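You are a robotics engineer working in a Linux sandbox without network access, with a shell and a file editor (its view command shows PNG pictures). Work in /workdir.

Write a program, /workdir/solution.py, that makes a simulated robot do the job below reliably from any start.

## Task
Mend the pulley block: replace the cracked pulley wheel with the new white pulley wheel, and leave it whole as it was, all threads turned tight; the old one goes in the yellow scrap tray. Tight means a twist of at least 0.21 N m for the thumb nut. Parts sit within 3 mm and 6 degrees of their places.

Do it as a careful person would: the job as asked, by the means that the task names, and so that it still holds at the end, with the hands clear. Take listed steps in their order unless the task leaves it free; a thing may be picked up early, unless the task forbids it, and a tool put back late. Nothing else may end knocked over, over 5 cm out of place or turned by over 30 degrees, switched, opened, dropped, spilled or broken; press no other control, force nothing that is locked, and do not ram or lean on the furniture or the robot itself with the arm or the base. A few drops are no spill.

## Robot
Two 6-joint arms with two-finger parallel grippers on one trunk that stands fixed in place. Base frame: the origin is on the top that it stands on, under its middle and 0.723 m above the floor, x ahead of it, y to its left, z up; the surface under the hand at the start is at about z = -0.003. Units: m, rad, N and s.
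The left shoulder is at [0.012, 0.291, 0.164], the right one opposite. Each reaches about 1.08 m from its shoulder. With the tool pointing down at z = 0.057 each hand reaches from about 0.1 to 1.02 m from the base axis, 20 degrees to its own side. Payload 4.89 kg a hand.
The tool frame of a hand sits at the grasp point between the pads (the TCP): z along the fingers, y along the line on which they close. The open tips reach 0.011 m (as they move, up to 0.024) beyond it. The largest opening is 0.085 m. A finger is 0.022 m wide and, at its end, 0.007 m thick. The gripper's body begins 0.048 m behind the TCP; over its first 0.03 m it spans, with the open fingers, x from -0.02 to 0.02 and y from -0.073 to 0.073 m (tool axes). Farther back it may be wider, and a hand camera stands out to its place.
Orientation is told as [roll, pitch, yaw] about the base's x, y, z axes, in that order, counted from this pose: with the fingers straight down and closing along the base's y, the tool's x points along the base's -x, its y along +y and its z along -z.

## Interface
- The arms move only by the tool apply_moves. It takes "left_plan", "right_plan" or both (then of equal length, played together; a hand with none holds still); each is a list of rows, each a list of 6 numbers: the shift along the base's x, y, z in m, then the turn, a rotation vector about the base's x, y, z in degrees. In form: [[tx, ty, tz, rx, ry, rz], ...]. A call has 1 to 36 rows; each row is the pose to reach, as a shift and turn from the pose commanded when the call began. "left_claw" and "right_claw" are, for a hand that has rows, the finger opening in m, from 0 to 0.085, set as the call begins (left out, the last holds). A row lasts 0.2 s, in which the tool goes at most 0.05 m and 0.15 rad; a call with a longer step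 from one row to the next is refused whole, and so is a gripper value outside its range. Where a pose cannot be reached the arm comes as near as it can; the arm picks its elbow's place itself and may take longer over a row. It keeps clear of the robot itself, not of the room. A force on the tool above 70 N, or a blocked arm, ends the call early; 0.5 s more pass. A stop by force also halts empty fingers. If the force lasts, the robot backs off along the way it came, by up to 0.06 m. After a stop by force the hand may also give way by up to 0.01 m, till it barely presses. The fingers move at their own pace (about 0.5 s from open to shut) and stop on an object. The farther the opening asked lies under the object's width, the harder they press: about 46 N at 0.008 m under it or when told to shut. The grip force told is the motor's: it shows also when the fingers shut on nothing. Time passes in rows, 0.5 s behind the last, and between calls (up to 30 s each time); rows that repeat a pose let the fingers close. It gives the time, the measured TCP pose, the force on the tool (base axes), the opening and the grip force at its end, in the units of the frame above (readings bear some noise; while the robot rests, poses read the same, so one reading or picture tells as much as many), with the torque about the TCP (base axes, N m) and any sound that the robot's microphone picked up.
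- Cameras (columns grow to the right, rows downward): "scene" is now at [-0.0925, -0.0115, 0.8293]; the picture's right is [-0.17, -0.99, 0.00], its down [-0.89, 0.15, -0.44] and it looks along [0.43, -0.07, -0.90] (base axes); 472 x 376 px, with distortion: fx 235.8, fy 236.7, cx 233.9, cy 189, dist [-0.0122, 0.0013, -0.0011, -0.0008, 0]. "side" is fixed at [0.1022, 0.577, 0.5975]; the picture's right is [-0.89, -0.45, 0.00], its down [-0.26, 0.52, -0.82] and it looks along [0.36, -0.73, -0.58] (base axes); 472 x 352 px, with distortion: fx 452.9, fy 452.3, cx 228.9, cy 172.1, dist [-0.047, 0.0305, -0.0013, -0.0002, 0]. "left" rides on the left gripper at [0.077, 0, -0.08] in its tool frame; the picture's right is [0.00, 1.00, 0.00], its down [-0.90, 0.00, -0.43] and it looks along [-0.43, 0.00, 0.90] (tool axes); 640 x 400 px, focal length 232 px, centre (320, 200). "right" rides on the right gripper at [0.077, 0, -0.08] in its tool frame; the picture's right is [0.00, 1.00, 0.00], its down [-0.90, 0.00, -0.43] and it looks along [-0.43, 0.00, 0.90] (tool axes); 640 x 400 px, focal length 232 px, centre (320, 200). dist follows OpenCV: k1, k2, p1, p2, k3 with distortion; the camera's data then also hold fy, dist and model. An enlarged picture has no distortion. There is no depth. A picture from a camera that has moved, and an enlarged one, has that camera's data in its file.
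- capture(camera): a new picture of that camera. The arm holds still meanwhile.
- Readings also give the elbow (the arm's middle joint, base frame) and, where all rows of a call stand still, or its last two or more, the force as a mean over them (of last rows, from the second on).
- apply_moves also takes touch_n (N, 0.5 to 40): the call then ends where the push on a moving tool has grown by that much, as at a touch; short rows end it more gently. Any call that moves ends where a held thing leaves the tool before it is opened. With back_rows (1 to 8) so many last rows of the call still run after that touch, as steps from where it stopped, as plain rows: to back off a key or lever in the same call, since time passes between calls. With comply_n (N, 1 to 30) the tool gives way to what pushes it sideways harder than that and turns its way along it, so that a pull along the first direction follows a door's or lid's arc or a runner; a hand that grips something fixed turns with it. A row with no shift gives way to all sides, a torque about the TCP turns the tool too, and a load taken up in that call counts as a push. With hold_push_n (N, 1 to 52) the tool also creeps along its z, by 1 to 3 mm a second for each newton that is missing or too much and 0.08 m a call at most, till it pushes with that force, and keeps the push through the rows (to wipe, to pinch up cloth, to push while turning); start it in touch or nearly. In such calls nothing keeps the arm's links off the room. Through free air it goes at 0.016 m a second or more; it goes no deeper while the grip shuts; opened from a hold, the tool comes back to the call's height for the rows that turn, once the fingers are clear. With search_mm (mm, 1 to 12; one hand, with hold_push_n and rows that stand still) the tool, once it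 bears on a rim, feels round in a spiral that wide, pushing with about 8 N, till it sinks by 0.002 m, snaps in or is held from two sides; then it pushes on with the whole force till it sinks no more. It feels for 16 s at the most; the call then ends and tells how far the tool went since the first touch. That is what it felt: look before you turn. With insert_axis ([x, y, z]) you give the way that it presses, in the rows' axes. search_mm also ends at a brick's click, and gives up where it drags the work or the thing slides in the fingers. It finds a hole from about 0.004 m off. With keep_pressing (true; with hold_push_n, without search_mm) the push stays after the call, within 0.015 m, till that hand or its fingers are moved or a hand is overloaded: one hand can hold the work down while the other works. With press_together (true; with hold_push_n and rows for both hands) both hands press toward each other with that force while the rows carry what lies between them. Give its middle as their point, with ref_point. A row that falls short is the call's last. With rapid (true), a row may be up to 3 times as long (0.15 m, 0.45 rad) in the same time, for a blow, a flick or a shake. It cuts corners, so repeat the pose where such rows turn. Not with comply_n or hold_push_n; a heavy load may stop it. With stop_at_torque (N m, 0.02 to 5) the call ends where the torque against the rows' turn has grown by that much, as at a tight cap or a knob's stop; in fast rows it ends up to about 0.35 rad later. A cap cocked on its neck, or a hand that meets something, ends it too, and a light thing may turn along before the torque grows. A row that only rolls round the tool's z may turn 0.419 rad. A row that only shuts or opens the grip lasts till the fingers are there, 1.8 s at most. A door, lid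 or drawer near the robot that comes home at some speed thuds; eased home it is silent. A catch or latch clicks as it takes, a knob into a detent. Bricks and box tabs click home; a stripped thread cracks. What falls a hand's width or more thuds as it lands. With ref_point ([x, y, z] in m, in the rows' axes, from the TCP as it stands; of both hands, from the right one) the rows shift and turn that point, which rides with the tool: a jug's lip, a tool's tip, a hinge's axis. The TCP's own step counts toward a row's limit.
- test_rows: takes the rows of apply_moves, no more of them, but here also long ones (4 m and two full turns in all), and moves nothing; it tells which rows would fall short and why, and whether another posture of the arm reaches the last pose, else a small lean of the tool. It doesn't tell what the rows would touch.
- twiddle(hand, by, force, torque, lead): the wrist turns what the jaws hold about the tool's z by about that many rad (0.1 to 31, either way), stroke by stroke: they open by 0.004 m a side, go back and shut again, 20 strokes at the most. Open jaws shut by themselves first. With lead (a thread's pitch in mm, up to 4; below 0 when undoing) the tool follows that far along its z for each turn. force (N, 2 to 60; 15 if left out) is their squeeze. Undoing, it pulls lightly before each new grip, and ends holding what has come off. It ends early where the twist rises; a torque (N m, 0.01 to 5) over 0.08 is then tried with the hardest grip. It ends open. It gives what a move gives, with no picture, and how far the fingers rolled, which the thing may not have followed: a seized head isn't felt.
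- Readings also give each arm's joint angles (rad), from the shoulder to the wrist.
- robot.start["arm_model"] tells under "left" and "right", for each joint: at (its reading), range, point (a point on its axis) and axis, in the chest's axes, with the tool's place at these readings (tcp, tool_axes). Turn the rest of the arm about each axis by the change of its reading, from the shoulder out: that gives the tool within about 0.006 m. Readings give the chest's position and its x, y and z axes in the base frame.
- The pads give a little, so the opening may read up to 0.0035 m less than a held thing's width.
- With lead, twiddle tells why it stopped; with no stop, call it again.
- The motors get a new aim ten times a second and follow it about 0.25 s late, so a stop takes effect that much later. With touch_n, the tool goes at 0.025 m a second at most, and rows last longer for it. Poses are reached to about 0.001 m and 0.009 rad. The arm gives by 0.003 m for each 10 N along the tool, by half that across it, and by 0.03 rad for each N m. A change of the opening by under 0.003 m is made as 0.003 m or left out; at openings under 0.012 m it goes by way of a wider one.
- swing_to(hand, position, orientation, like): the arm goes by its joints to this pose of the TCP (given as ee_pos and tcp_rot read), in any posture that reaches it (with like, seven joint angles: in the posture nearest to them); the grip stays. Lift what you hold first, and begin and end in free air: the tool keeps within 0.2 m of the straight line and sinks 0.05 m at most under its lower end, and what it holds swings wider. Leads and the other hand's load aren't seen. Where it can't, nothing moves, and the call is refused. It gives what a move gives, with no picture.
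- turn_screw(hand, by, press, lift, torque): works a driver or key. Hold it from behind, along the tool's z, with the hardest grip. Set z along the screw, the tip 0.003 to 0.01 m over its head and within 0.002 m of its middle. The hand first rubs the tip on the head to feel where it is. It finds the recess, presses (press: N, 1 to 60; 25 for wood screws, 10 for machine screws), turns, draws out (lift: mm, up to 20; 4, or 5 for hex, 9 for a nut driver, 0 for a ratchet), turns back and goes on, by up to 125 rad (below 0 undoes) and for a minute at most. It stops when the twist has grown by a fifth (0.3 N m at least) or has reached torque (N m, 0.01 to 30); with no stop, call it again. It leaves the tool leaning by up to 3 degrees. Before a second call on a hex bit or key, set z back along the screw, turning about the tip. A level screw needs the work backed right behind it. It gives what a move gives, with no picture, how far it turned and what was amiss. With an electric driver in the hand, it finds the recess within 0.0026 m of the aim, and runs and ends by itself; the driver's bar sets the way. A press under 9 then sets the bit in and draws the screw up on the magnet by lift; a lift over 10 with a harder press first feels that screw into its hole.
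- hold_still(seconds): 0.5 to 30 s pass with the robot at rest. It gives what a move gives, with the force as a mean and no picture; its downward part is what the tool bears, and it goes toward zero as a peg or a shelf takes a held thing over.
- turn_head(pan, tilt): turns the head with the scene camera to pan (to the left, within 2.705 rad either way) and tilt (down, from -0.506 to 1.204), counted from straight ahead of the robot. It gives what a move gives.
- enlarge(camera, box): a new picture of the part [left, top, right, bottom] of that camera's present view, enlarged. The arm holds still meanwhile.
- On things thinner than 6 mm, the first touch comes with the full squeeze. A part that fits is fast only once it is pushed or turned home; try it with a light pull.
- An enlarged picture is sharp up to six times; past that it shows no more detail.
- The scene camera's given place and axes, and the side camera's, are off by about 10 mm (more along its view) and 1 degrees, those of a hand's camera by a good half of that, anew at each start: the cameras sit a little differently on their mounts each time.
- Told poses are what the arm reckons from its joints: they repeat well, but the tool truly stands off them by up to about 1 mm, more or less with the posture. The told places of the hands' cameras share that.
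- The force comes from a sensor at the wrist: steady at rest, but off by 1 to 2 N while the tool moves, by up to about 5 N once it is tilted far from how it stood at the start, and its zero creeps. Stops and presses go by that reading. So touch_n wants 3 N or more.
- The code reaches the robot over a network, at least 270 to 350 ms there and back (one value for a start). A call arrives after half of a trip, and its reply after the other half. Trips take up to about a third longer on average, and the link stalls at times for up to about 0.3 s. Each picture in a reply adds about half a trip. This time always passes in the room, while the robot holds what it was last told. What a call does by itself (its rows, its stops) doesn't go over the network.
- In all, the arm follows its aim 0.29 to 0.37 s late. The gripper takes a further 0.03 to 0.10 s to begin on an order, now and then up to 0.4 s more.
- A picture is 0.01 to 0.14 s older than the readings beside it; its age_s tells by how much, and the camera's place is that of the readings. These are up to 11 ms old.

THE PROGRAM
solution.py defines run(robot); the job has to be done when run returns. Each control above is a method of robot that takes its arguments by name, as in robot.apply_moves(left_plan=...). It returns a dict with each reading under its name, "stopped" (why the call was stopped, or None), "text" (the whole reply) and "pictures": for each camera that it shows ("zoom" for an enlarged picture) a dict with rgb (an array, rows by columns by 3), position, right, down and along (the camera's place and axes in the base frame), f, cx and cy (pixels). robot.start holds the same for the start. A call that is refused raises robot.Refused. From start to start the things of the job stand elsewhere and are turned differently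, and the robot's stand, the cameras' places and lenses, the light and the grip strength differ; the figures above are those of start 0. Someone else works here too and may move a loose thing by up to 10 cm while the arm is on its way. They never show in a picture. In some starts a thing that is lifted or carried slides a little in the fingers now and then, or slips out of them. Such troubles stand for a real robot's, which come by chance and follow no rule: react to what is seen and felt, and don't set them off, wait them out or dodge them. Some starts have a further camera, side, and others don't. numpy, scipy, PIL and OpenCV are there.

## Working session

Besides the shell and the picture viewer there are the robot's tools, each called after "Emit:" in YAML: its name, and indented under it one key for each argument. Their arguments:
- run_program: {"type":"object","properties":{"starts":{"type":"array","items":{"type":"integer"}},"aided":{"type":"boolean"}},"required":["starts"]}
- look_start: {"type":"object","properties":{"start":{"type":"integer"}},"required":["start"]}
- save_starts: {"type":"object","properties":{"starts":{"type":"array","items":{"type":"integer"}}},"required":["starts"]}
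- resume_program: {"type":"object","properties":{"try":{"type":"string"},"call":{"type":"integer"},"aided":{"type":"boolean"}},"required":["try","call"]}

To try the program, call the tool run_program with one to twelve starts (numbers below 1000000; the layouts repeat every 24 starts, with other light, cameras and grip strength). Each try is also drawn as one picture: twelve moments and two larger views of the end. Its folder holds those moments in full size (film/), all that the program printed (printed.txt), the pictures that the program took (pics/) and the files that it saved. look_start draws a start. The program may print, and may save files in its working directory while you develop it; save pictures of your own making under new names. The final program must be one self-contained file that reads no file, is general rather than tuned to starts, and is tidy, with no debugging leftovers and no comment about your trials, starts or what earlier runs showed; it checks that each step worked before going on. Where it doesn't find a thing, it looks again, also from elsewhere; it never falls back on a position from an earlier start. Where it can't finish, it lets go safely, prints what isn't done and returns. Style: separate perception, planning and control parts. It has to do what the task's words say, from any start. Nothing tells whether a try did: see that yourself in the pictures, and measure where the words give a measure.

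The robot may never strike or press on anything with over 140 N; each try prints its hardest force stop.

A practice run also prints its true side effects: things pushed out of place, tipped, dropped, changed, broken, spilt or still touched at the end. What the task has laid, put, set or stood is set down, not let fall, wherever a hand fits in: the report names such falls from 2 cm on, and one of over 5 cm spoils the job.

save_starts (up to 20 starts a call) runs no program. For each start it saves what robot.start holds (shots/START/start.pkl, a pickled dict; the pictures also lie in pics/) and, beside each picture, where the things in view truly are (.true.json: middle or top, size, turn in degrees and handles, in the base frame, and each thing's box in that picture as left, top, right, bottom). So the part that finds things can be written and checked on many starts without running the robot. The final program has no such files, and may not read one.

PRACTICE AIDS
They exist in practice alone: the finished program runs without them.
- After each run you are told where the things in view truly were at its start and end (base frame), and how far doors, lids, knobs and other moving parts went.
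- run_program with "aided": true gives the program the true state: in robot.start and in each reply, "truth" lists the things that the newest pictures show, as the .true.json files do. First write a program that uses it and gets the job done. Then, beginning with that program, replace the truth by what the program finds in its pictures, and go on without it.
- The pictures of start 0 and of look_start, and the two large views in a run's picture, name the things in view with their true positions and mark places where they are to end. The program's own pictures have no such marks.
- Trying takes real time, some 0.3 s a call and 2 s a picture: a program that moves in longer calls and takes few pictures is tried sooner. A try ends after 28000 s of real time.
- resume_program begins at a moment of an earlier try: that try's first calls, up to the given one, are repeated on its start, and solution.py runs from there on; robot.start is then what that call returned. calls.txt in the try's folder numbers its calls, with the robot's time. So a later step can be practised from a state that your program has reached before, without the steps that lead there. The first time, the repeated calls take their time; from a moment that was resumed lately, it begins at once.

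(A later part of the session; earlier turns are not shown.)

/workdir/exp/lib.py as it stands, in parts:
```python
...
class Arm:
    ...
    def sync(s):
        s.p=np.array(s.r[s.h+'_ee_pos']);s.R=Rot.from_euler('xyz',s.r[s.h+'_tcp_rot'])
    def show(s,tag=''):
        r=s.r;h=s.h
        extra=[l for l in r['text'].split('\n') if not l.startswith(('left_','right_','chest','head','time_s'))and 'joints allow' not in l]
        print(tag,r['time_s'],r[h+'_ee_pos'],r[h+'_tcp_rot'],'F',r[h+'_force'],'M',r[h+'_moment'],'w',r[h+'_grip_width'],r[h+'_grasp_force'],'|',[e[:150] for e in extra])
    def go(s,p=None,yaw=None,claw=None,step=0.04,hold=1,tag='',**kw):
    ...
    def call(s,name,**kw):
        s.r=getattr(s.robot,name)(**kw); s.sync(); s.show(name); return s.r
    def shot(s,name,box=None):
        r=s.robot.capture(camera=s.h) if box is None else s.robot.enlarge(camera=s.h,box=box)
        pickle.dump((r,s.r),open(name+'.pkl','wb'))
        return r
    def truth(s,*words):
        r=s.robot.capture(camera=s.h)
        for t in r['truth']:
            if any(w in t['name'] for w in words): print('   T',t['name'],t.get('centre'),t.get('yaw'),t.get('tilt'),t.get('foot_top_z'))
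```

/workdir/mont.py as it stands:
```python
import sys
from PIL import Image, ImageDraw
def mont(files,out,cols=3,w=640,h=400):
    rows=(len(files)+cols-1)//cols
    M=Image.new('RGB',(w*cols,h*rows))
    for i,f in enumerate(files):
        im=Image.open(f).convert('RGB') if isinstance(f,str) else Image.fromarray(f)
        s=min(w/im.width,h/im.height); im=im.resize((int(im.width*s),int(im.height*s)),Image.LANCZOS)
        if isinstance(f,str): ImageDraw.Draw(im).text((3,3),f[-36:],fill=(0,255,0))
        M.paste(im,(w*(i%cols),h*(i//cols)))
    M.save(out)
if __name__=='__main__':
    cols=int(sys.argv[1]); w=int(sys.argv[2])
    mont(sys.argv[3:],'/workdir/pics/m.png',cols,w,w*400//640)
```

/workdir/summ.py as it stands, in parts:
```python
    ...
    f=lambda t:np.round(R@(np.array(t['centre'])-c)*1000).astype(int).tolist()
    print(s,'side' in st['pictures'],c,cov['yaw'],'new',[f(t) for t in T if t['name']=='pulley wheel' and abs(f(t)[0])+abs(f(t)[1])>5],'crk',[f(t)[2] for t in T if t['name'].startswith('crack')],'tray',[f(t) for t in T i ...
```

Emit:
resume_program:
  try: "004_start0"
  call: 33
  aided: true

```text
start 0: the program ran to its end; ended at 277 s after 8 calls; force stops 0; side effects: block nut1 is still touched; picture: runs/005_start0/film.png
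truly, at the start (base frame, m): pulley wheel middle [0.226, -0.085, 0.016], turned 133.0 degrees; pulley wheel middle [0.311, -0.055, 0.041], turned -90.0 degrees; pulley cover middle [0.311, -0.055, 0.058], turned -90.0 degrees; distance sleeve middle [0.311, 0.007, 0.032], turned -90.0 degrees; thumb nut middle [0.311, 0.007, 0.072], turned -90.0 degrees; thumb nut middle [0.311, -0.117, 0.072], turned -90.0 degrees; cracked pulley wheel middle [0.311, -0.055, 0.021], turned -90.0 degrees; yellow scrap tray top [0.441, 0.08, 0.01], turned -90.0 degrees; pulley block leaflet middle [0.65, -0.054, 0.13], turned -90.0 degrees; orange sock middle [0.547, -0.381, 0.016], its own corners (two of the hem, then the upper outer ends) [[0.464, -0.421, 0.007], [0.562, -0.406, 0.023], [0.544, -0.392, 0.003], [0.556, -0.337, 0.003]], the middle of its top edge [0.553, -0.329, 0.027], 38% lying open; scrap tray middle [0.441, 0.08, 0.019], turned -90.0 degrees; sock tray middle [0.531, -0.38, 0.01], turned -90.0 degrees; napkin middle [0.583, 0.283, 0.014], its own corners [[0.617, 0.254, 0.003], [0.521, 0.241, -0.002], [0.519, 0.327, 0.041], [0.624, 0.28, -0.002]], 25% lying open; orange sock middle [0.308, -0.408, 0.026], its own corners (two of the hem, then the upper outer ends) [[0.276, -0.458, 0.007], [0.341, -0.371, 0.005], [0.305, -0.35, 0.003], [0.359, -0.374, 0.012]], the middle of its top edge [0.334, -0.442, 0.029], 28% lying open; face cloth middle [0.44, 0.29, 0.021], its own corners [[0.461, 0.238, 0.026], [0.406, 0.287, 0.0], [0.427, 0.227, 0.003], [0.546, 0.301, 0.0]], 24% lying open; linen tray middle [0.311, -0.405, 0.01], turned -90.0 degrees
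truly, at the end (base frame, m): pulley wheel middle [0.226, -0.085, 0.016], turned 133.0 degrees; pulley wheel middle [0.31, -0.055, 0.041], turned -90.0 degrees; pulley cover middle [0.31, -0.054, 0.058], turned -90.0 degrees; distance sleeve middle [0.31, 0.008, 0.032], turned -90.0 degrees; distance sleeve middle [0.31, -0.116, 0.032], turned -90.0 degrees; thumb nut middle [0.31, 0.008, 0.072], turned -90.0 degrees; thumb nut middle [0.31, -0.116, 0.124], turned -1.0 degrees; cracked pulley wheel middle [0.31, -0.055, 0.021], turned -90.0 degrees; yellow scrap tray top [0.441, 0.08, 0.01], turned -90.0 degrees; pulley plate middle [0.31, -0.054, 0.042], turned -90.0 degrees; pulley block board middle [0.381, -0.055, 0.005], turned -90.0 degrees; scrap tray middle [0.441, 0.08, 0.019], turned -90.0 degrees; face cloth middle [0.44, 0.29, 0.021], its own corners [[0.461, 0.238, 0.026], [0.406, 0.287, 0.0], [0.427, 0.227, 0.003], [0.546, 0.301, 0.0]], 24% lying open; orange sock middle [0.308, -0.408, 0.026], its own corners (two of the hem, then the upper outer ends) [[0.276, -0.458, 0.007], [0.341, -0.371, 0.005], [0.305, -0.35, 0.003], [0.359, -0.374, 0.012]], the middle of its top edge [0.334, -0.442, 0.029], 28% lying open; linen tray middle [0.311, -0.405, 0.01], turned -90.0 degrees; napkin middle [0.583, 0.283, 0.014], its own corners [[0.617, 0.254, 0.003], [0.521, 0.241, -0.002], [0.519, 0.327, 0.041], [0.624, 0.28, -0.002]], 25% lying open
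twiddle 267.5 [0.3107, -0.1162, 0.1012] [-0.002, -0.007, 3.123] F [0.4, -0.2, -0.3] M [0.02, 0.05, -0.01] w 0.0281 45.7 | ['fingers rolled: -14.137', 'strokes: 6', 'stopped: it has come off its thread and is still held']
   T thumb nut [0.31, 0.008, 0.072] -90.0 0 [0.063, 0.08]
   T thumb nut [0.31, -0.116, 0.084] -1.0 0 [0.076, 0.093]
   T pulley plate [0.31, -0.054, 0.042] -90.0 0 [0.006, 0.077]
96.216299533844
 go [ 0.3107 -0.1162  0.1212] 271.9 [0.3105, -0.1163, 0.1204] [-0.002, -0.007, 3.123] F [0.1, 0.0, -0.9] M [0.0, 0.02, -0.02] w 0.0281 45.4 | []
   T thumb nut [0.31, 0.008, 0.072] -90.0 0 [0.063, 0.08]
   T thumb nut [0.31, -0.116, 0.104] -1.0 0 [0.095, 0.113]
   T pulley plate [0.31, -0.054, 0.042] -90.0 0 [0.006, 0.077]
 go [ 0.3107 -0.1162  0.1412] 276.2 [0.3103, -0.1163, 0.1407] [-0.002, -0.007, 3.123] F [-0.2, 0.2, -0.8] M [-0.03, -0.01, 0.0] w 0.0281 46.5 | []
```

```bash
cd /workdir/runs/005_start0/pics; ls; python3 /workdir/mont.py 3 640 $(ls *.png | tail -6)
```

```text
046_right.json
046_right.png
049_right.json
049_right.png
050_right.json
050_right.png
052_right.json
052_right.png
053_zoom.json
053_zoom.png
055_zoom.json
055_zoom.png
```

View /workdir/pics/m.png

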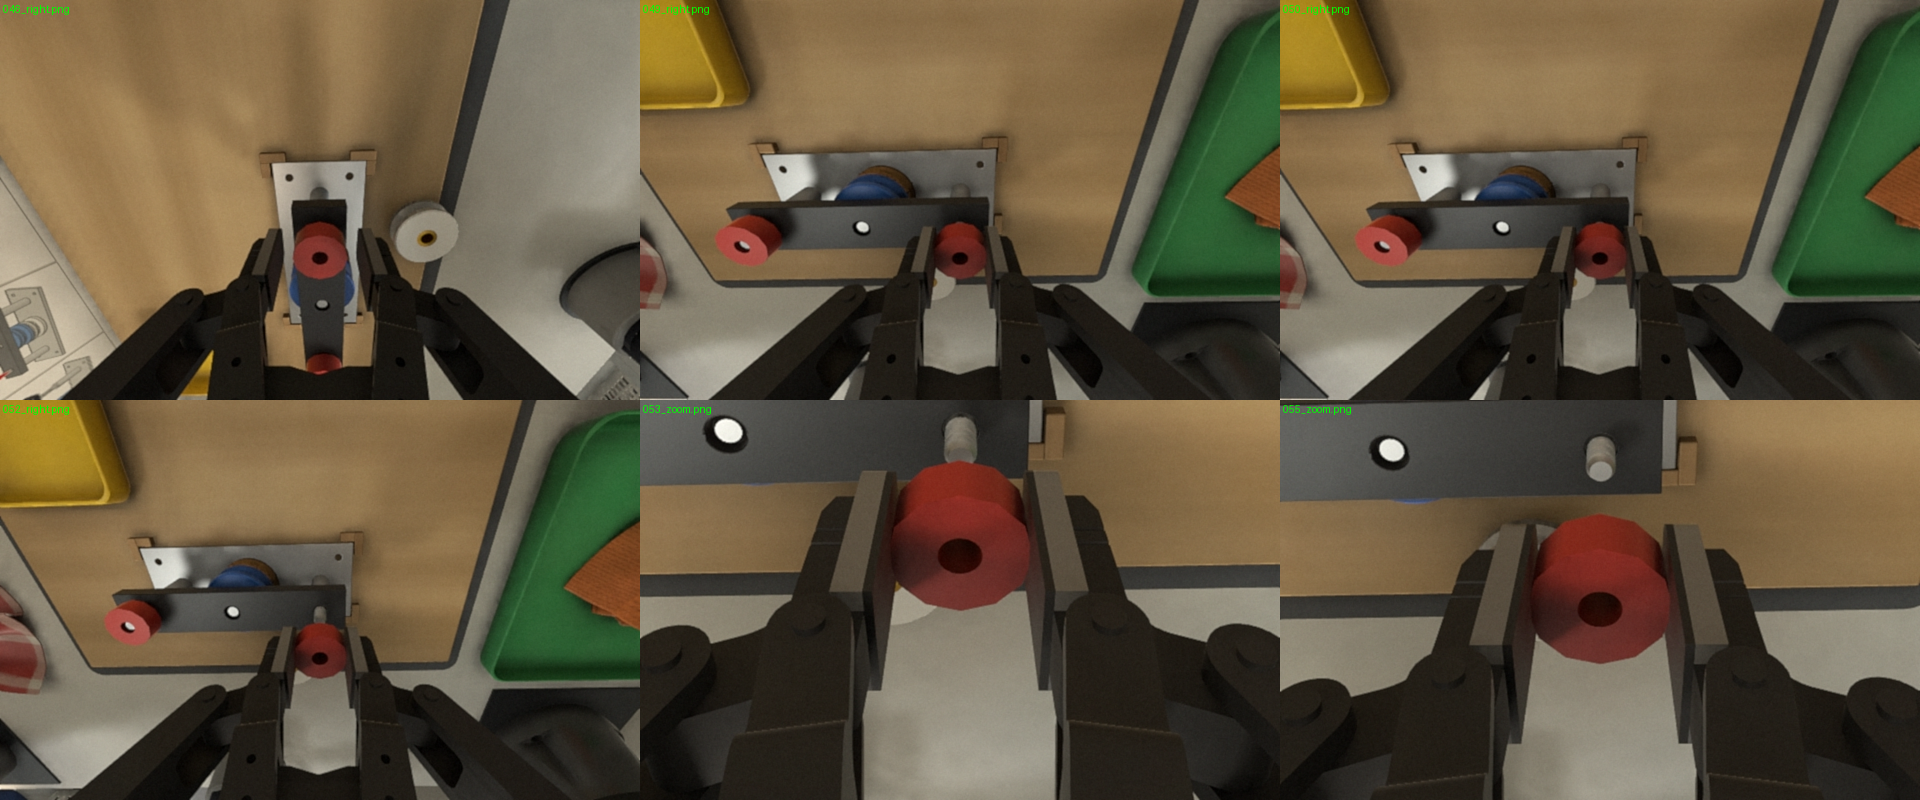

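```bash
cd /workdir; cat >> exp/lib.py <<'E'
    def roll(s,deg,dz=0,rate=23.5,claw=None,hold=0,pre=0,**kw):
        n=int(np.ceil(abs(deg)/rate))
        ax=s.R.apply([0,0,1])
        rows=[[0.]*6]*pre+[[0,0,dz*(i+1)/n]+[float(v) for v in ax*deg*(i+1)/n] for i in range(n)]
        rows+=[rows[-1]]*hold
        kw[s.h+'_plan']=rows
        if claw is not None: kw[s.h+'_claw']=claw
        s.r=s.robot.apply_moves(**kw)
        s.p=s.p+[0,0,dz];s.R=Rot.from_rotvec(ax*np.radians(deg))*s.R
        if s.r['stopped'] or 'hold_push_n' in kw or 'comply_n' in kw: s.sync()
        s.show(f'roll {deg}')
        return s.r
    def grip(s,w):
        s.r=s.robot.apply_moves(**{s.h+'_plan':[[0.]*6],s.h+'_claw':w}); s.show(f'grip {w}')
E
cat exp/lib.py - > solution.py <<'E'
import time
def run(robot):
    A=Arm(robot,'right')
    t=time.time()
    A.go([0.3104,-0.1167,0.094],90)
    A.roll(90)
    for i in range(4):
        A.grip(0.026)
        try: A.roll(-300,-0.00104,**({'stop_at_torque':0.1} if i==2 else {}))
        except robot.Refused as e:
            print('refused',e); A.roll(-300,-0.00104,rapid=True)
        A.grip(0.036)
        A.roll(300)
        print(time.time()-t)
        A.truth('nut','plate')
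    A.grip(0.02)
    A.roll(-280,-0.00097,rate=8,stop_at_torque=0.08)
    A.truth('nut','plate')
    for i in range(14):
        A.roll(-4,rate=4,hold=1)
        if abs(A.r['right_moment'][2])>0.6: break
    A.truth('nut','plate')
    A.grip(0.036)
    A.roll(120)
    A.call('twiddle',hand='right',by=-1.5,force=15,lead=-1.25)
    A.truth('nut','plate')
    A.call('twiddle',hand='right',by=6,force=15,lead=1.25,torque=0.35)
    A.truth('nut','plate')
    print(time.time()-t)
E
```

```text
(no output)
```

Emit:
resume_program:
  try: "004_start0"
  call: 33
  aided: true

```text
start 0: the program ran to its end; ended at 321 s after 46 calls; force stops 0; side effects: none; picture: runs/006_start0/film.png
truly, at the start (base frame, m): pulley wheel middle [0.226, -0.085, 0.016], turned 133.0 degrees; pulley wheel middle [0.311, -0.055, 0.041], turned -90.0 degrees; pulley cover middle [0.311, -0.055, 0.058], turned -90.0 degrees; distance sleeve middle [0.311, 0.007, 0.032], turned -90.0 degrees; thumb nut middle [0.311, 0.007, 0.072], turned -90.0 degrees; thumb nut middle [0.311, -0.117, 0.072], turned -90.0 degrees; cracked pulley wheel middle [0.311, -0.055, 0.021], turned -90.0 degrees; yellow scrap tray top [0.441, 0.08, 0.01], turned -90.0 degrees; pulley block leaflet middle [0.65, -0.054, 0.13], turned -90.0 degrees; orange sock middle [0.547, -0.381, 0.016], its own corners (two of the hem, then the upper outer ends) [[0.464, -0.421, 0.007], [0.562, -0.406, 0.023], [0.544, -0.392, 0.003], [0.556, -0.337, 0.003]], the middle of its top edge [0.553, -0.329, 0.027], 38% lying open; scrap tray middle [0.441, 0.08, 0.019], turned -90.0 degrees; sock tray middle [0.531, -0.38, 0.01], turned -90.0 degrees; napkin middle [0.583, 0.283, 0.014], its own corners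 [[0.617, 0.254, 0.003], [0.521, 0.241, -0.002], [0.519, 0.327, 0.041], [0.624, 0.28, -0.002]], 25% lying open; orange sock middle [0.308, -0.408, 0.026], its own corners (two of the hem, then the upper outer ends) [[0.276, -0.458, 0.007], [0.341, -0.371, 0.005], [0.305, -0.35, 0.003], [0.359, -0.374, 0.012]], the middle of its top edge [0.334, -0.442, 0.029], 28% lying open; face cloth middle [0.44, 0.29, 0.021], its own corners [[0.461, 0.238, 0.026], [0.406, 0.287, 0.0], [0.427, 0.227, 0.003], [0.546, 0.301, 0.0]], 24% lying open; linen tray middle [0.311, -0.405, 0.01], turned -90.0 degrees
truly, at the end (base frame, m): pulley wheel middle [0.226, -0.085, 0.016], turned 133.0 degrees; pulley wheel middle [0.31, -0.054, 0.041], turned -90.0 degrees; pulley cover middle [0.31, -0.054, 0.058], turned -90.0 degrees; distance sleeve middle [0.31, 0.008, 0.032], turned -90.0 degrees; distance sleeve middle [0.311, -0.116, 0.032], turned -90.0 degrees; thumb nut middle [0.31, 0.008, 0.072], turned -90.0 degrees; thumb nut middle [0.311, -0.116, 0.072], turned -97.0 degrees; cracked pulley wheel middle [0.31, -0.054, 0.021], turned -90.0 degrees; yellow scrap tray top [0.441, 0.08, 0.01], turned -90.0 degrees; pulley plate middle [0.31, -0.054, 0.042], turned -90.0 degrees; pulley block board middle [0.381, -0.055, 0.005], turned -90.0 degrees; scrap tray middle [0.441, 0.08, 0.019], turned -90.0 degrees; orange sock middle [0.308, -0.408, 0.026], its own corners (two of the hem, then the upper outer ends) [[0.276, -0.458, 0.007], [0.341, -0.371, 0.005], [0.305, -0.35, 0.003], [0.359, -0.374, 0.012]], the middle of its top edge [0.334, -0.442, 0.029], 28% lying open; face cloth middle [0.44, 0.29, 0.021], its own corners [[0.461, 0.238, 0.026], [0.406, 0.287, 0.0], [0.427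, 0.227, 0.003], [0.546, 0.301, 0.0]], 24% lying open; linen tray middle [0.311, -0.405, 0.01], turned -90.0 degrees; napkin middle [0.583, 0.283, 0.014], its own corners [[0.617, 0.254, 0.003], [0.521, 0.241, -0.002], [0.519, 0.327, 0.041], [0.624, 0.28, -0.002]], 25% lying open
0.003, 0.004, -1.555] F [0.7, -0.6, -0.1] M [0.11, 0.08, 0.19] w 0.0281 36.2 | []
roll -4 268.7 [0.3106, -0.1168, 0.0898] [0.004, 0.003, -1.618] F [1.2, -0.2, 0.2] M [-0.05, -0.13, 0.32] w 0.0281 35.9 | []
roll -4 270.0 [0.3107, -0.1168, 0.0894] [0.004, 0.004, -1.695] F [0.4, 0.3, 0.1] M [-0.07, -0.01, 0.26] w 0.0281 36.0 | []
roll -4 272.3 [0.3108, -0.1167, 0.089] [0.002, 0.002, -1.766] F [1.0, 0.9, 0.0] M [-0.03, 0.04, 0.15] w 0.0277 35.5 | []
roll -4 273.7 [0.3108, -0.1166, 0.0895] [0.002, 0.001, -1.835] F [0.1, 0.3, -0.1] M [0.03, 0.03, 0.15] w 0.0277 34.7 | []
roll -4 275.6 [0.3108, -0.1167, 0.0889] [0.002, 0.002, -1.908] F [0.6, -0.5, -0.1] M [0.04, 0.04, 0.03] w 0.0274 27.6 | []
roll -4 277.0 [0.3106, -0.1168, 0.0892] [0.002, 0.002, -1.978] F [0.1, -0.5, 0.2] M [0.01, -0.01, 0.03] w 0.0266 24.4 | []
roll -4 279.0 [0.3108, -0.1166, 0.0893] [0.002, 0.002, -2.049] F [0.9, 0.8, -0.2] M [-0.02, 0.09, 0.14] w 0.0259 26.3 | []
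roll -4 280.4 [0.3108, -0.1166, 0.0893] [0.0, 0.002, -2.108] F [0.7, 0.3, -0.1] M [-0.11, 0.0, 0.4] w 0.0259 25.9 | []
roll -4 281.8 [0.3108, -0.1166, 0.0893] [0.002, 0.002, -2.178] F [1.2, 0.3, -1.0] M [-0.06, -0.03, 0.43] w 0.0259 25.7 | []
roll -4 283.1 [0.3108, -0.1165, 0.0893] [0.002, 0.001, -2.245] F [0.9, 0.6, 0.0] M [-0.11, -0.03, 0.5] w 0.0259 26.4 | []
   T thumb nut [0.311, 0.007, 0.072] -90.0 0 [0.063, 0.08]
   T thumb nut [0.31, -0.117, 0.072] -104.0 0 [0.064, 0.081]
   T pulley plate [0.311, -0.055, 0.042] -91.0 0 [0.006, 0.078]
grip 0.036 285.9 [0.3105, -0.1166, 0.0902] [0.0, 0.002, -2.258] F [0.0, 0.3, 0.1] M [-0.04, 0.0, -0.01] w 0.036 0.1 | []
roll 120 288.1 [0.3105, -0.1165, 0.0901] [0.002, 0.002, -0.164] F [0.4, 0.1, -0.1] M [-0.02, 0.06, 0.02] w 0.036 0.0 | []
twiddle 303.2 [0.3117, -0.1163, 0.0901] [0.0, -0.005, 1.337] F [0.0, 0.4, -0.1] M [-0.06, -0.01, 0.01] w 0.0418 0.1 | ['fingers rolled: -1.501', 'strokes: 3']
   T thumb nut [0.31, 0.008, 0.072] -89.0 0 [0.063, 0.08]
   T thumb nut [0.311, -0.116, 0.072] -36.0 0 [0.063, 0.08]
   T pulley plate [0.311, -0.054, 0.042] -90.0 0 [0.006, 0.077]
twiddle 320.2 [0.3107, -0.1156, 0.0887] [-0.002, -0.004, 1.075] F [-0.1, 0.2, -0.4] M [-0.02, -0.03, 0.01] w 0.0389 0.1 | ['fingers rolled: 0.908', 'strokes: 2', 'stopped: the twist at the wrist rose to the torque asked for']
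   T thumb nut [0.31, 0.008, 0.072] -90.0 0 [0.063, 0.08]
   T thumb nut [0.311, -0.116, 0.072] -97.0 0 [0.063, 0.08]
   T pulley plate [0.31, -0.054, 0.042] -90.0 0 [0.006, 0.077]
247.33709049224854
```

```bash
cd /workdir; grep -v "0.00[78], 0.072" runs/006*/printed.txt | cut -c1-260 | head -52
```

```text
 go [ 0.3104 -0.1167  0.094 ] 205.4 [0.3105, -0.1165, 0.094] [-0.003, -0.002, 1.569] F [0.0, 0.1, -0.4] M [-0.01, 0.01, 0.0] w 0.0418 0.1 | []
roll 90 207.2 [0.3105, -0.1164, 0.0938] [-0.002, -0.004, -3.14] F [0.2, 0.0, -0.3] M [0.0, 0.03, -0.01] w 0.0418 0.0 | []
grip 0.026 208.7 [0.3105, -0.1165, 0.0938] [0.0, -0.002, 3.14] F [0.4, 0.1, -0.1] M [0.0, 0.05, -0.02] w 0.0281 17.3 | []
roll -300 212.3 [0.3105, -0.1166, 0.0928] [0.0, -0.001, -2.093] F [0.1, 0.2, -0.4] M [-0.02, 0.02, 0.03] w 0.0281 17.5 | []
grip 0.036 213.7 [0.3105, -0.1165, 0.0928] [0.0, -0.001, -2.093] F [0.3, 0.4, -0.6] M [-0.05, 0.04, 0.0] w 0.036 0.0 | []
roll 300 217.3 [0.3103, -0.1163, 0.093] [0.0, 0.0, -3.136] F [-0.2, 0.8, -0.1] M [-0.11, -0.03, 0.0] w 0.036 0.1 | []
18.31276297569275
   T thumb nut [0.31, -0.117, 0.076] -31.0 0 [0.067, 0.084]
   T pulley plate [0.31, -0.055, 0.042] -90.0 0 [0.006, 0.077]
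grip 0.026 219.2 [0.3104, -0.1164, 0.093] [0.0, 0.0, -3.14] F [0.4, 0.1, -0.4] M [-0.11, 0.05, 0.0] w 0.0274 3.3 | []
roll -300 222.8 [0.3106, -0.1168, 0.0923] [0.002, -0.002, -2.098] F [0.4, 0.4, 0.0] M [-0.07, 0.1, 0.02] w 0.0263 2.0 | []
grip 0.036 224.2 [0.3105, -0.1168, 0.0922] [0.002, -0.002, -2.096] F [0.4, 0.4, -0.4] M [-0.07, 0.05, -0.01] w 0.0364 0.1 | []
roll 300 227.8 [0.3104, -0.1166, 0.0919] [-0.004, -0.002, -3.141] F [0.4, 0.2, 0.2] M [-0.01, 0.08, -0.02] w 0.0364 0.1 | []
34.78514218330383
   T thumb nut [0.31, -0.117, 0.075] 42.0 0 [0.066, 0.083]
   T pulley plate [0.31, -0.055, 0.042] -90.0 0 [0.006, 0.077]
grip 0.026 229.9 [0.3104, -0.1167, 0.0918] [-0.002, -0.002, 3.141] F [0.0, 0.6, 0.2] M [-0.09, 0.0, -0.01] w 0.0281 17.4 | []
roll -300 234.2 [0.3103, -0.1165, 0.0908] [0.0, -0.002, -2.098] F [0.4, 0.7, -0.2] M [-0.1, 0.07, 0.03] w 0.0281 17.4 | []
grip 0.036 235.6 [0.3103, -0.1165, 0.0908] [0.0, -0.002, -2.098] F [0.5, 0.5, 0.0] M [-0.07, 0.06, 0.0] w 0.0367 0.1 | []
roll 300 239.2 [0.3101, -0.1164, 0.091] [0.002, 0.002, -3.138] F [0.5, 0.7, 0.0] M [-0.09, 0.08, 0.0] w 0.0367 0.0 | []
55.49016356468201
   T thumb nut [0.31, -0.117, 0.074] 101.0 0 [0.065, 0.082]
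   T pulley plate [0.31, -0.055, 0.042] -90.0 0 [0.006, 0.077]
grip 0.026 240.9 [0.3101, -0.1163, 0.0911] [0.0, 0.002, 3.14] F [0.6, 0.6, -0.2] M [0.01, 0.1, 0.01] w 0.0274 5.1 | []
roll -300 244.5 [0.3106, -0.1166, 0.0901] [0.0, 0.004, -2.094] F [0.5, 0.5, 0.1] M [-0.03, 0.0, 0.04] w 0.0263 2.1 | []
grip 0.036 245.9 [0.3105, -0.1166, 0.09] [0.0, 0.002, -2.093] F [0.4, 0.3, 0.1] M [-0.04, 0.04, 0.02] w 0.0364 0.2 | []
roll 300 249.5 [0.3105, -0.1164, 0.0906] [0.004, 0.0, -3.136] F [0.4, 0.2, 0.0] M [-0.01, 0.04, 0.0] w 0.0364 0.1 | []
73.2395658493042
   T thumb nut [0.31, -0.117, 0.073] 177.0 0 [0.064, 0.081]
   T pulley plate [0.31, -0.055, 0.042] -90.0 0 [0.006, 0.077]
grip 0.02 251.4 [0.3103, -0.1165, 0.0906] [0.004, 0.0, -3.138] F [0.0, -0.2, 2.8] M [-0.09, 0.1, -0.02] w 0.0281 35.7 | []
roll -280 261.2 [0.3105, -0.1167, 0.0898] [0.003, 0.004, -1.288] F [0.3, -0.4, 0.5] M [0.03, 0.0, -0.07] w 0.0281 36.1 | ['stopped in row 33 (right hand): the torque grew by the amount asked; the commanded pose is now the measured one']
   T thumb nut [0.31, -0.117, 0.072] -77.0 0 [0.063, 0.08]
   T pulley plate [0.31, -0.055, 0.042] -90.0 0 [0.006, 0.077]
roll -4 263.2 [0.3105, -0.1167, 0.0898] [0.004, 0.003, -1.349] F [-0.4, -0.1, 0.4] M [0.08, -0.01, 0.08] w 0.0281 36.5 | []
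roll -4 264.5 [0.3105, -0.1167, 0.0898] [0.004, 0.004, -1.417] F [1.1, 0.7, 0.2] M [-0.11, 0.1, 0.08] w 0.0281 35.3 | []
roll -4 265.9 [0.3105, -0.1167, 0.0898] [0.003, 0.004, -1.487] F [0.3, -0.2, 0.4] M [-0.03, -0.02, 0.2] w 0.0281 36.2 | []
roll -4 267.3 [0.3105, -0.1167, 0.0898] [0.003, 0.004, -1.555] F [0.7, -0.6, -0.1] M [0.11, 0.08, 0.19] w 0.0281 36.2 | []
roll -4 268.7 [0.3106, -0.1168, 0.0898] [0.004, 0.003, -1.618] F [1.2, -0.2, 0.2] M [-0.05, -0.13, 0.32] w 0.0281 35.9 | []
roll -4 270.0 [0.3107, -0.1168, 0.0894] [0.004, 0.004, -1.695] F [0.4, 0.3, 0.1] M [-0.07, -0.01, 0.26] w 0.0281 36.0 | []
roll -4 272.3 [0.3108, -0.1167, 0.089] [0.002, 0.002, -1.766] F [1.0, 0.9, 0.0] M [-0.03, 0.04, 0.15] w 0.0277 35.5 | []
roll -4 273.7 [0.3108, -0.1166, 0.0895] [0.002, 0.001, -1.835] F [0.1, 0.3, -0.1] M [0.03, 0.03, 0.15] w 0.0277 34.7 | []
roll -4 275.6 [0.3108, -0.1167, 0.0889] [0.002, 0.002, -1.908] F [0.6, -0.5, -0.1] M [0.04, 0.04, 0.03] w 0.0274 27.6 | []
roll -4 277.0 [0.3106, -0.1168, 0.0892] [0.002, 0.002, -1.978] F [0.1, -0.5, 0.2] M [0.01, -0.01, 0.03] w 0.0266 24.4 | []
roll -4 279.0 [0.3108, -0.1166, 0.0893] [0.002, 0.002, -2.049] F [0.9, 0.8, -0.2] M [-0.02, 0.09, 0.14] w 0.0259 26.3 | []
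roll -4 280.4 [0.3108, -0.1166, 0.0893] [0.0, 0.002, -2.108] F [0.7, 0.3, -0.1] M [-0.11, 0.0, 0.4] w 0.0259 25.9 | []
roll -4 281.8 [0.3108, -0.1166, 0.0893] [0.002, 0.002, -2.178] F [1.2, 0.3, -1.0] M [-0.06, -0.03, 0.43] w 0.0259 25.7 | []
roll -4 283.1 [0.3108, -0.1165, 0.0893] [0.002, 0.001, -2.245] F [0.9, 0.6, 0.0] M [-0.11, -0.03, 0.5] w 0.0259 26.4 | []
   T thumb nut [0.31, -0.117, 0.072] -104.0 0 [0.064, 0.081]
   T pulley plate [0.311, -0.055, 0.042] -91.0 0 [0.006, 0.078]
grip 0.036 285.9 [0.3105, -0.1166, 0.0902] [0.0, 0.002, -2.258] F [0.0, 0.3, 0.1] M [-0.04, 0.0, -0.01] w 0.036 0.1 | []
roll 120 288.1 [0.3105, -0.1165, 0.0901] [0.002, 0.002, -0.164] F [0.4, 0.1, -0.1] M [-0.02, 0.06, 0.02] w 0.036 0.0 | []
```

```bash
cd /workdir; cat exp/lib.py - > solution.py <<'E'
import time
def run(robot):
    try: job(robot)
    finally: print('\n'*1500)
def job(robot):
    t0=time.time()
    st=robot.start
    T=lambda r,n:[t for t in r['truth'] if t['name']==n]
    cov=T(st,'pulley cover')[0]; c=np.array(cov['centre']); yaw=cov['yaw']
    a=np.radians(yaw+90); ex=np.array([np.cos(a),np.sin(a),0]); ey=np.array([-np.sin(a),np.cos(a),0]); ez=np.array([0,0,1.])
    new=[np.array(t['centre']) for t in T(st,'pulley wheel') if np.linalg.norm(np.array(t['centre'])-c)>0.05][0]
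    tray=np.array(T(st,'scrap tray')[0]['centre'])
    B=Arm(robot,'right');A=Arm(robot,'left')
    B.go([0.47,-0.42,0.36]); A.go([0.47,0.42,0.36])
    robot.turn_head(pan=0,tilt=1.1)
    r=robot.capture(camera='scene'); pickle.dump((r,r),open('scene.pkl','wb'))
    r2=robot.enlarge(camera='scene',box=[136,109,336,268]); pickle.dump((r2,r),open('scenez.pkl','wb'))
    def zoom(name,p,rad):
        r=A.shot(name)
        pic=r['pictures']['left']; d=p-pic['position']; z=d@pic['along']
        u=320+232.3*d@pic['right']/z; v=200+232.3*d@pic['down']/z; h=max(34,min(200,232.3*rad/z)); w=h*1.6
        u=np.clip(u,w,640-w); v=np.clip(v,h,400-h)
        A.shot(name+'_z',[int(u-w),int(v-h),int(u+w),int(v+h)])
    A.go(c+[0,0,0.2],yaw,claw=0.085)
    A.shot('over')
    for i,(y,off) in enumerate([(0,[0,0,0.13]),(90,[0,0,0.085]),(180,[0,0,0.085]),(-90,[0,0,0.085]),(0,[0,0,0.085]),(0,[0.05,0.0,0.085])]):
        if y==-90: A.go(None,yaw+45)
        A.go(c+off,yaw+y,hold=2)
        zoom(f'cal{i}',c+[0,0,0.01],0.095 if y%180==0 else 0.06)
    p=c+0.028*ey
    A.go(p+[0,0,0.04],yaw,claw=0.012)
    A.go(p+[0,0,0.02],step=0.001,touch_n=3,hold=0)
    zb=A.p[2]-0.0242-0.057
    print('zb',zb,cov['foot_top_z'])
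    o=np.array([c[0],c[1],zb])
    cands=[(0.09,0.03),(0.09,-0.04),(0.09,-0.11),(0.0,0.15),(0.0,-0.15),(0.09,-0.17)]
    spots=[o+x*ex+y*ey for x,y in cands]; spots=[p for p in spots if np.linalg.norm((p-new)[:2])>0.085]
    spots.insert(2,o+0.175*ex-0.05*ey)
    def held(name,rad):
        zoom(name,A.p-[0,0,0.015],rad)
    def put(p,dz,w,name,rad,high):
        A.go([p[0],p[1],A.p[2]],yaw)
        held(name+'_held2',rad)
        A.go(p+ez*(dz+0.006),step=0.025,hold=0)
        A.go(p+ez*(dz-0.004),step=0.0015,touch_n=4,hold=0)
        A.grip(w)
        A.go(p+ez*high,claw=0.085 if name!='old' else None)
        zoom(name+'_down',p+ez*0.015,rad*1.3)
    for k,s in enumerate((1,-1)):
        n=o+s*0.062*ey
        A.go(n+ez*0.125,yaw,claw=0.085)
        zoom(f'nut{k}_on',n+ez*0.074,0.025)
        A.go(None,yaw-90,claw=0.038)
        A.go(n+ez*0.083,step=0.02)
        for i in range(12):
            A.grip(0.0 if i==0 else 0.022)
            A.roll(270,0.00094)
            if i>=6:
                p=A.p.copy()
                A.go(p+ez*0.003,step=0.001,hold=2)
                A.truth('nut','plate')
                if abs(A.r['left_force'][2])<2 and i>=8: break
                A.go(p)
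            A.grip(0.036)
            A.roll(-270)
        A.grip(0.015)
        A.go(n+ez*0.125,step=0.008)
        held(f'nut{k}_held',0.025)
        put(spots[k],0.026,0.045,f'nut{k}',0.025,0.085)
        A.go(A.p+ez*0.04)
    A.go(o+ez*0.125,yaw,claw=0.085); zoom('cover_on',o+ez*0.057,0.095)
    A.go(o+ez*0.0715,yaw,claw=0.045,step=0.015); A.grip(0.02)
    A.go(o+ez*0.12,step=0.004); held('cover_held',0.095)
    put(spots[2],0.0245,0.045,'cover',0.095,0.12)
    for name,h,dest in (('blue',0.025,spots[3]),('old',0.005,np.array([tray[0],tray[1],zb+0.004]))):
        A.go(o+ez*0.12,yaw,claw=0.085); zoom(name+'_on',o+ez*0.03,0.1)
        A.go(o+ez*(h+0.0233),claw=0.062,step=0.02); A.grip(0.04)
        A.go(o+ez*0.085,step=0.006,hold=0); A.go(o+ez*0.115); held(name+'_held',0.035)
        put(dest,0.0233,0.062,name,0.035,0.085)
        A.go(A.p+ez*0.035)
    A.go(o+ez*0.12,yaw,claw=0.085); zoom('bare',o+ez*0.03,0.1)
    A.go(o+ez*0.24+0.05*ex,yaw); A.shot('over2')
    A.go(None,yaw+90); A.shot('over3')
    rel=new-o
    for name,h,src,y in (('new',0.005,np.array([new[0],new[1],zb]),yaw-90 if abs(rel@ey)<0.13 or new[1]<-0.25 else yaw),('blue',0.025,spots[3],yaw)):
        A.go(src+ez*0.12,y,claw=0.085);A.go(src+ez*0.085); zoom(name+'_pre',src+ez*0.02,0.04)
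        r=robot.capture(camera='left')
        q=min((np.array(t['centre']) for t in T(r,'pulley wheel')),key=lambda q:np.linalg.norm(q-src))
        if np.linalg.norm((q-src)[:2])>0.003: print('MOVED',q,src); src=np.array([q[0],q[1],zb]); A.go(src+ez*0.085)
        A.go(src+ez*0.0233,claw=0.062,step=0.02); A.grip(0.04)
        A.go(src+ez*0.115); A.go(o+ez*0.115,yaw); held(name+'_held3',0.035)
        A.go(o+ez*0.085,hold=0)
        A.go(o+ez*(h+0.02),step=0.003,touch_n=5,hold=0)
        if A.p[2]>zb+0.06:
            A.go(None,hold=2,hold_push_n=8,search_mm=4)
            A.go([A.p[0],A.p[1],zb+h+0.02],step=0.003,touch_n=5,hold=0)
        A.grip(0.062); A.go(o+ez*0.12); A.grip(0.085); zoom(name+'_in',o+ez*0.03,0.1)
    for name,src,dz,dst,h,w,rad in (('cover',spots[2],0.0245,o,0.047,0.045,0.095),('nut0',spots[0],0.026,o+0.062*ey,0.06,0.04,0.025),('nut1',spots[1],0.026,o-0.062*ey,0.06,0.04,0.025)):
        A.go(src+ez*0.12,yaw,claw=0.085); zoom(name+'_pre',src+ez*0.01,rad*1.3)
        A.go(src+ez*dz,claw=w,step=0.02); A.grip(0.018)
        A.go(src+ez*0.12); A.go(dst+ez*0.12); held(name+'_held3',rad)
        A.go(dst+ez*(0.075+dz),hold=0)
        A.go(dst+ez*(h+dz-0.003),step=0.002,touch_n=5,hold=0)
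        A.truth('nut','cover')
        if name!='cover':
            A.roll(180)
            for i in range(12):
                if i: A.grip(0.022)
                A.roll(-270,-0.00094,stop_at_torque=0.12)
                if i<3: A.truth('nut')
                if A.r['stopped']: break
                A.grip(0.036); A.roll(270)
            A.grip(0.036); A.go(None,yaw+45)
            A.call('twiddle',hand='left',by=6,force=15,lead=1.25,torque=0.35)
            A.truth('nut')
        A.grip(w); A.go(dst+ez*0.125); A.go(None,yaw,claw=0.085); zoom(name+'_in',dst+ez*0.06,rad*1.2)
    A.go(o+ez*0.24+0.05*ex,yaw); A.shot('over4')
    print('real',time.time()-t0)
E
```

```text
(no output)
```

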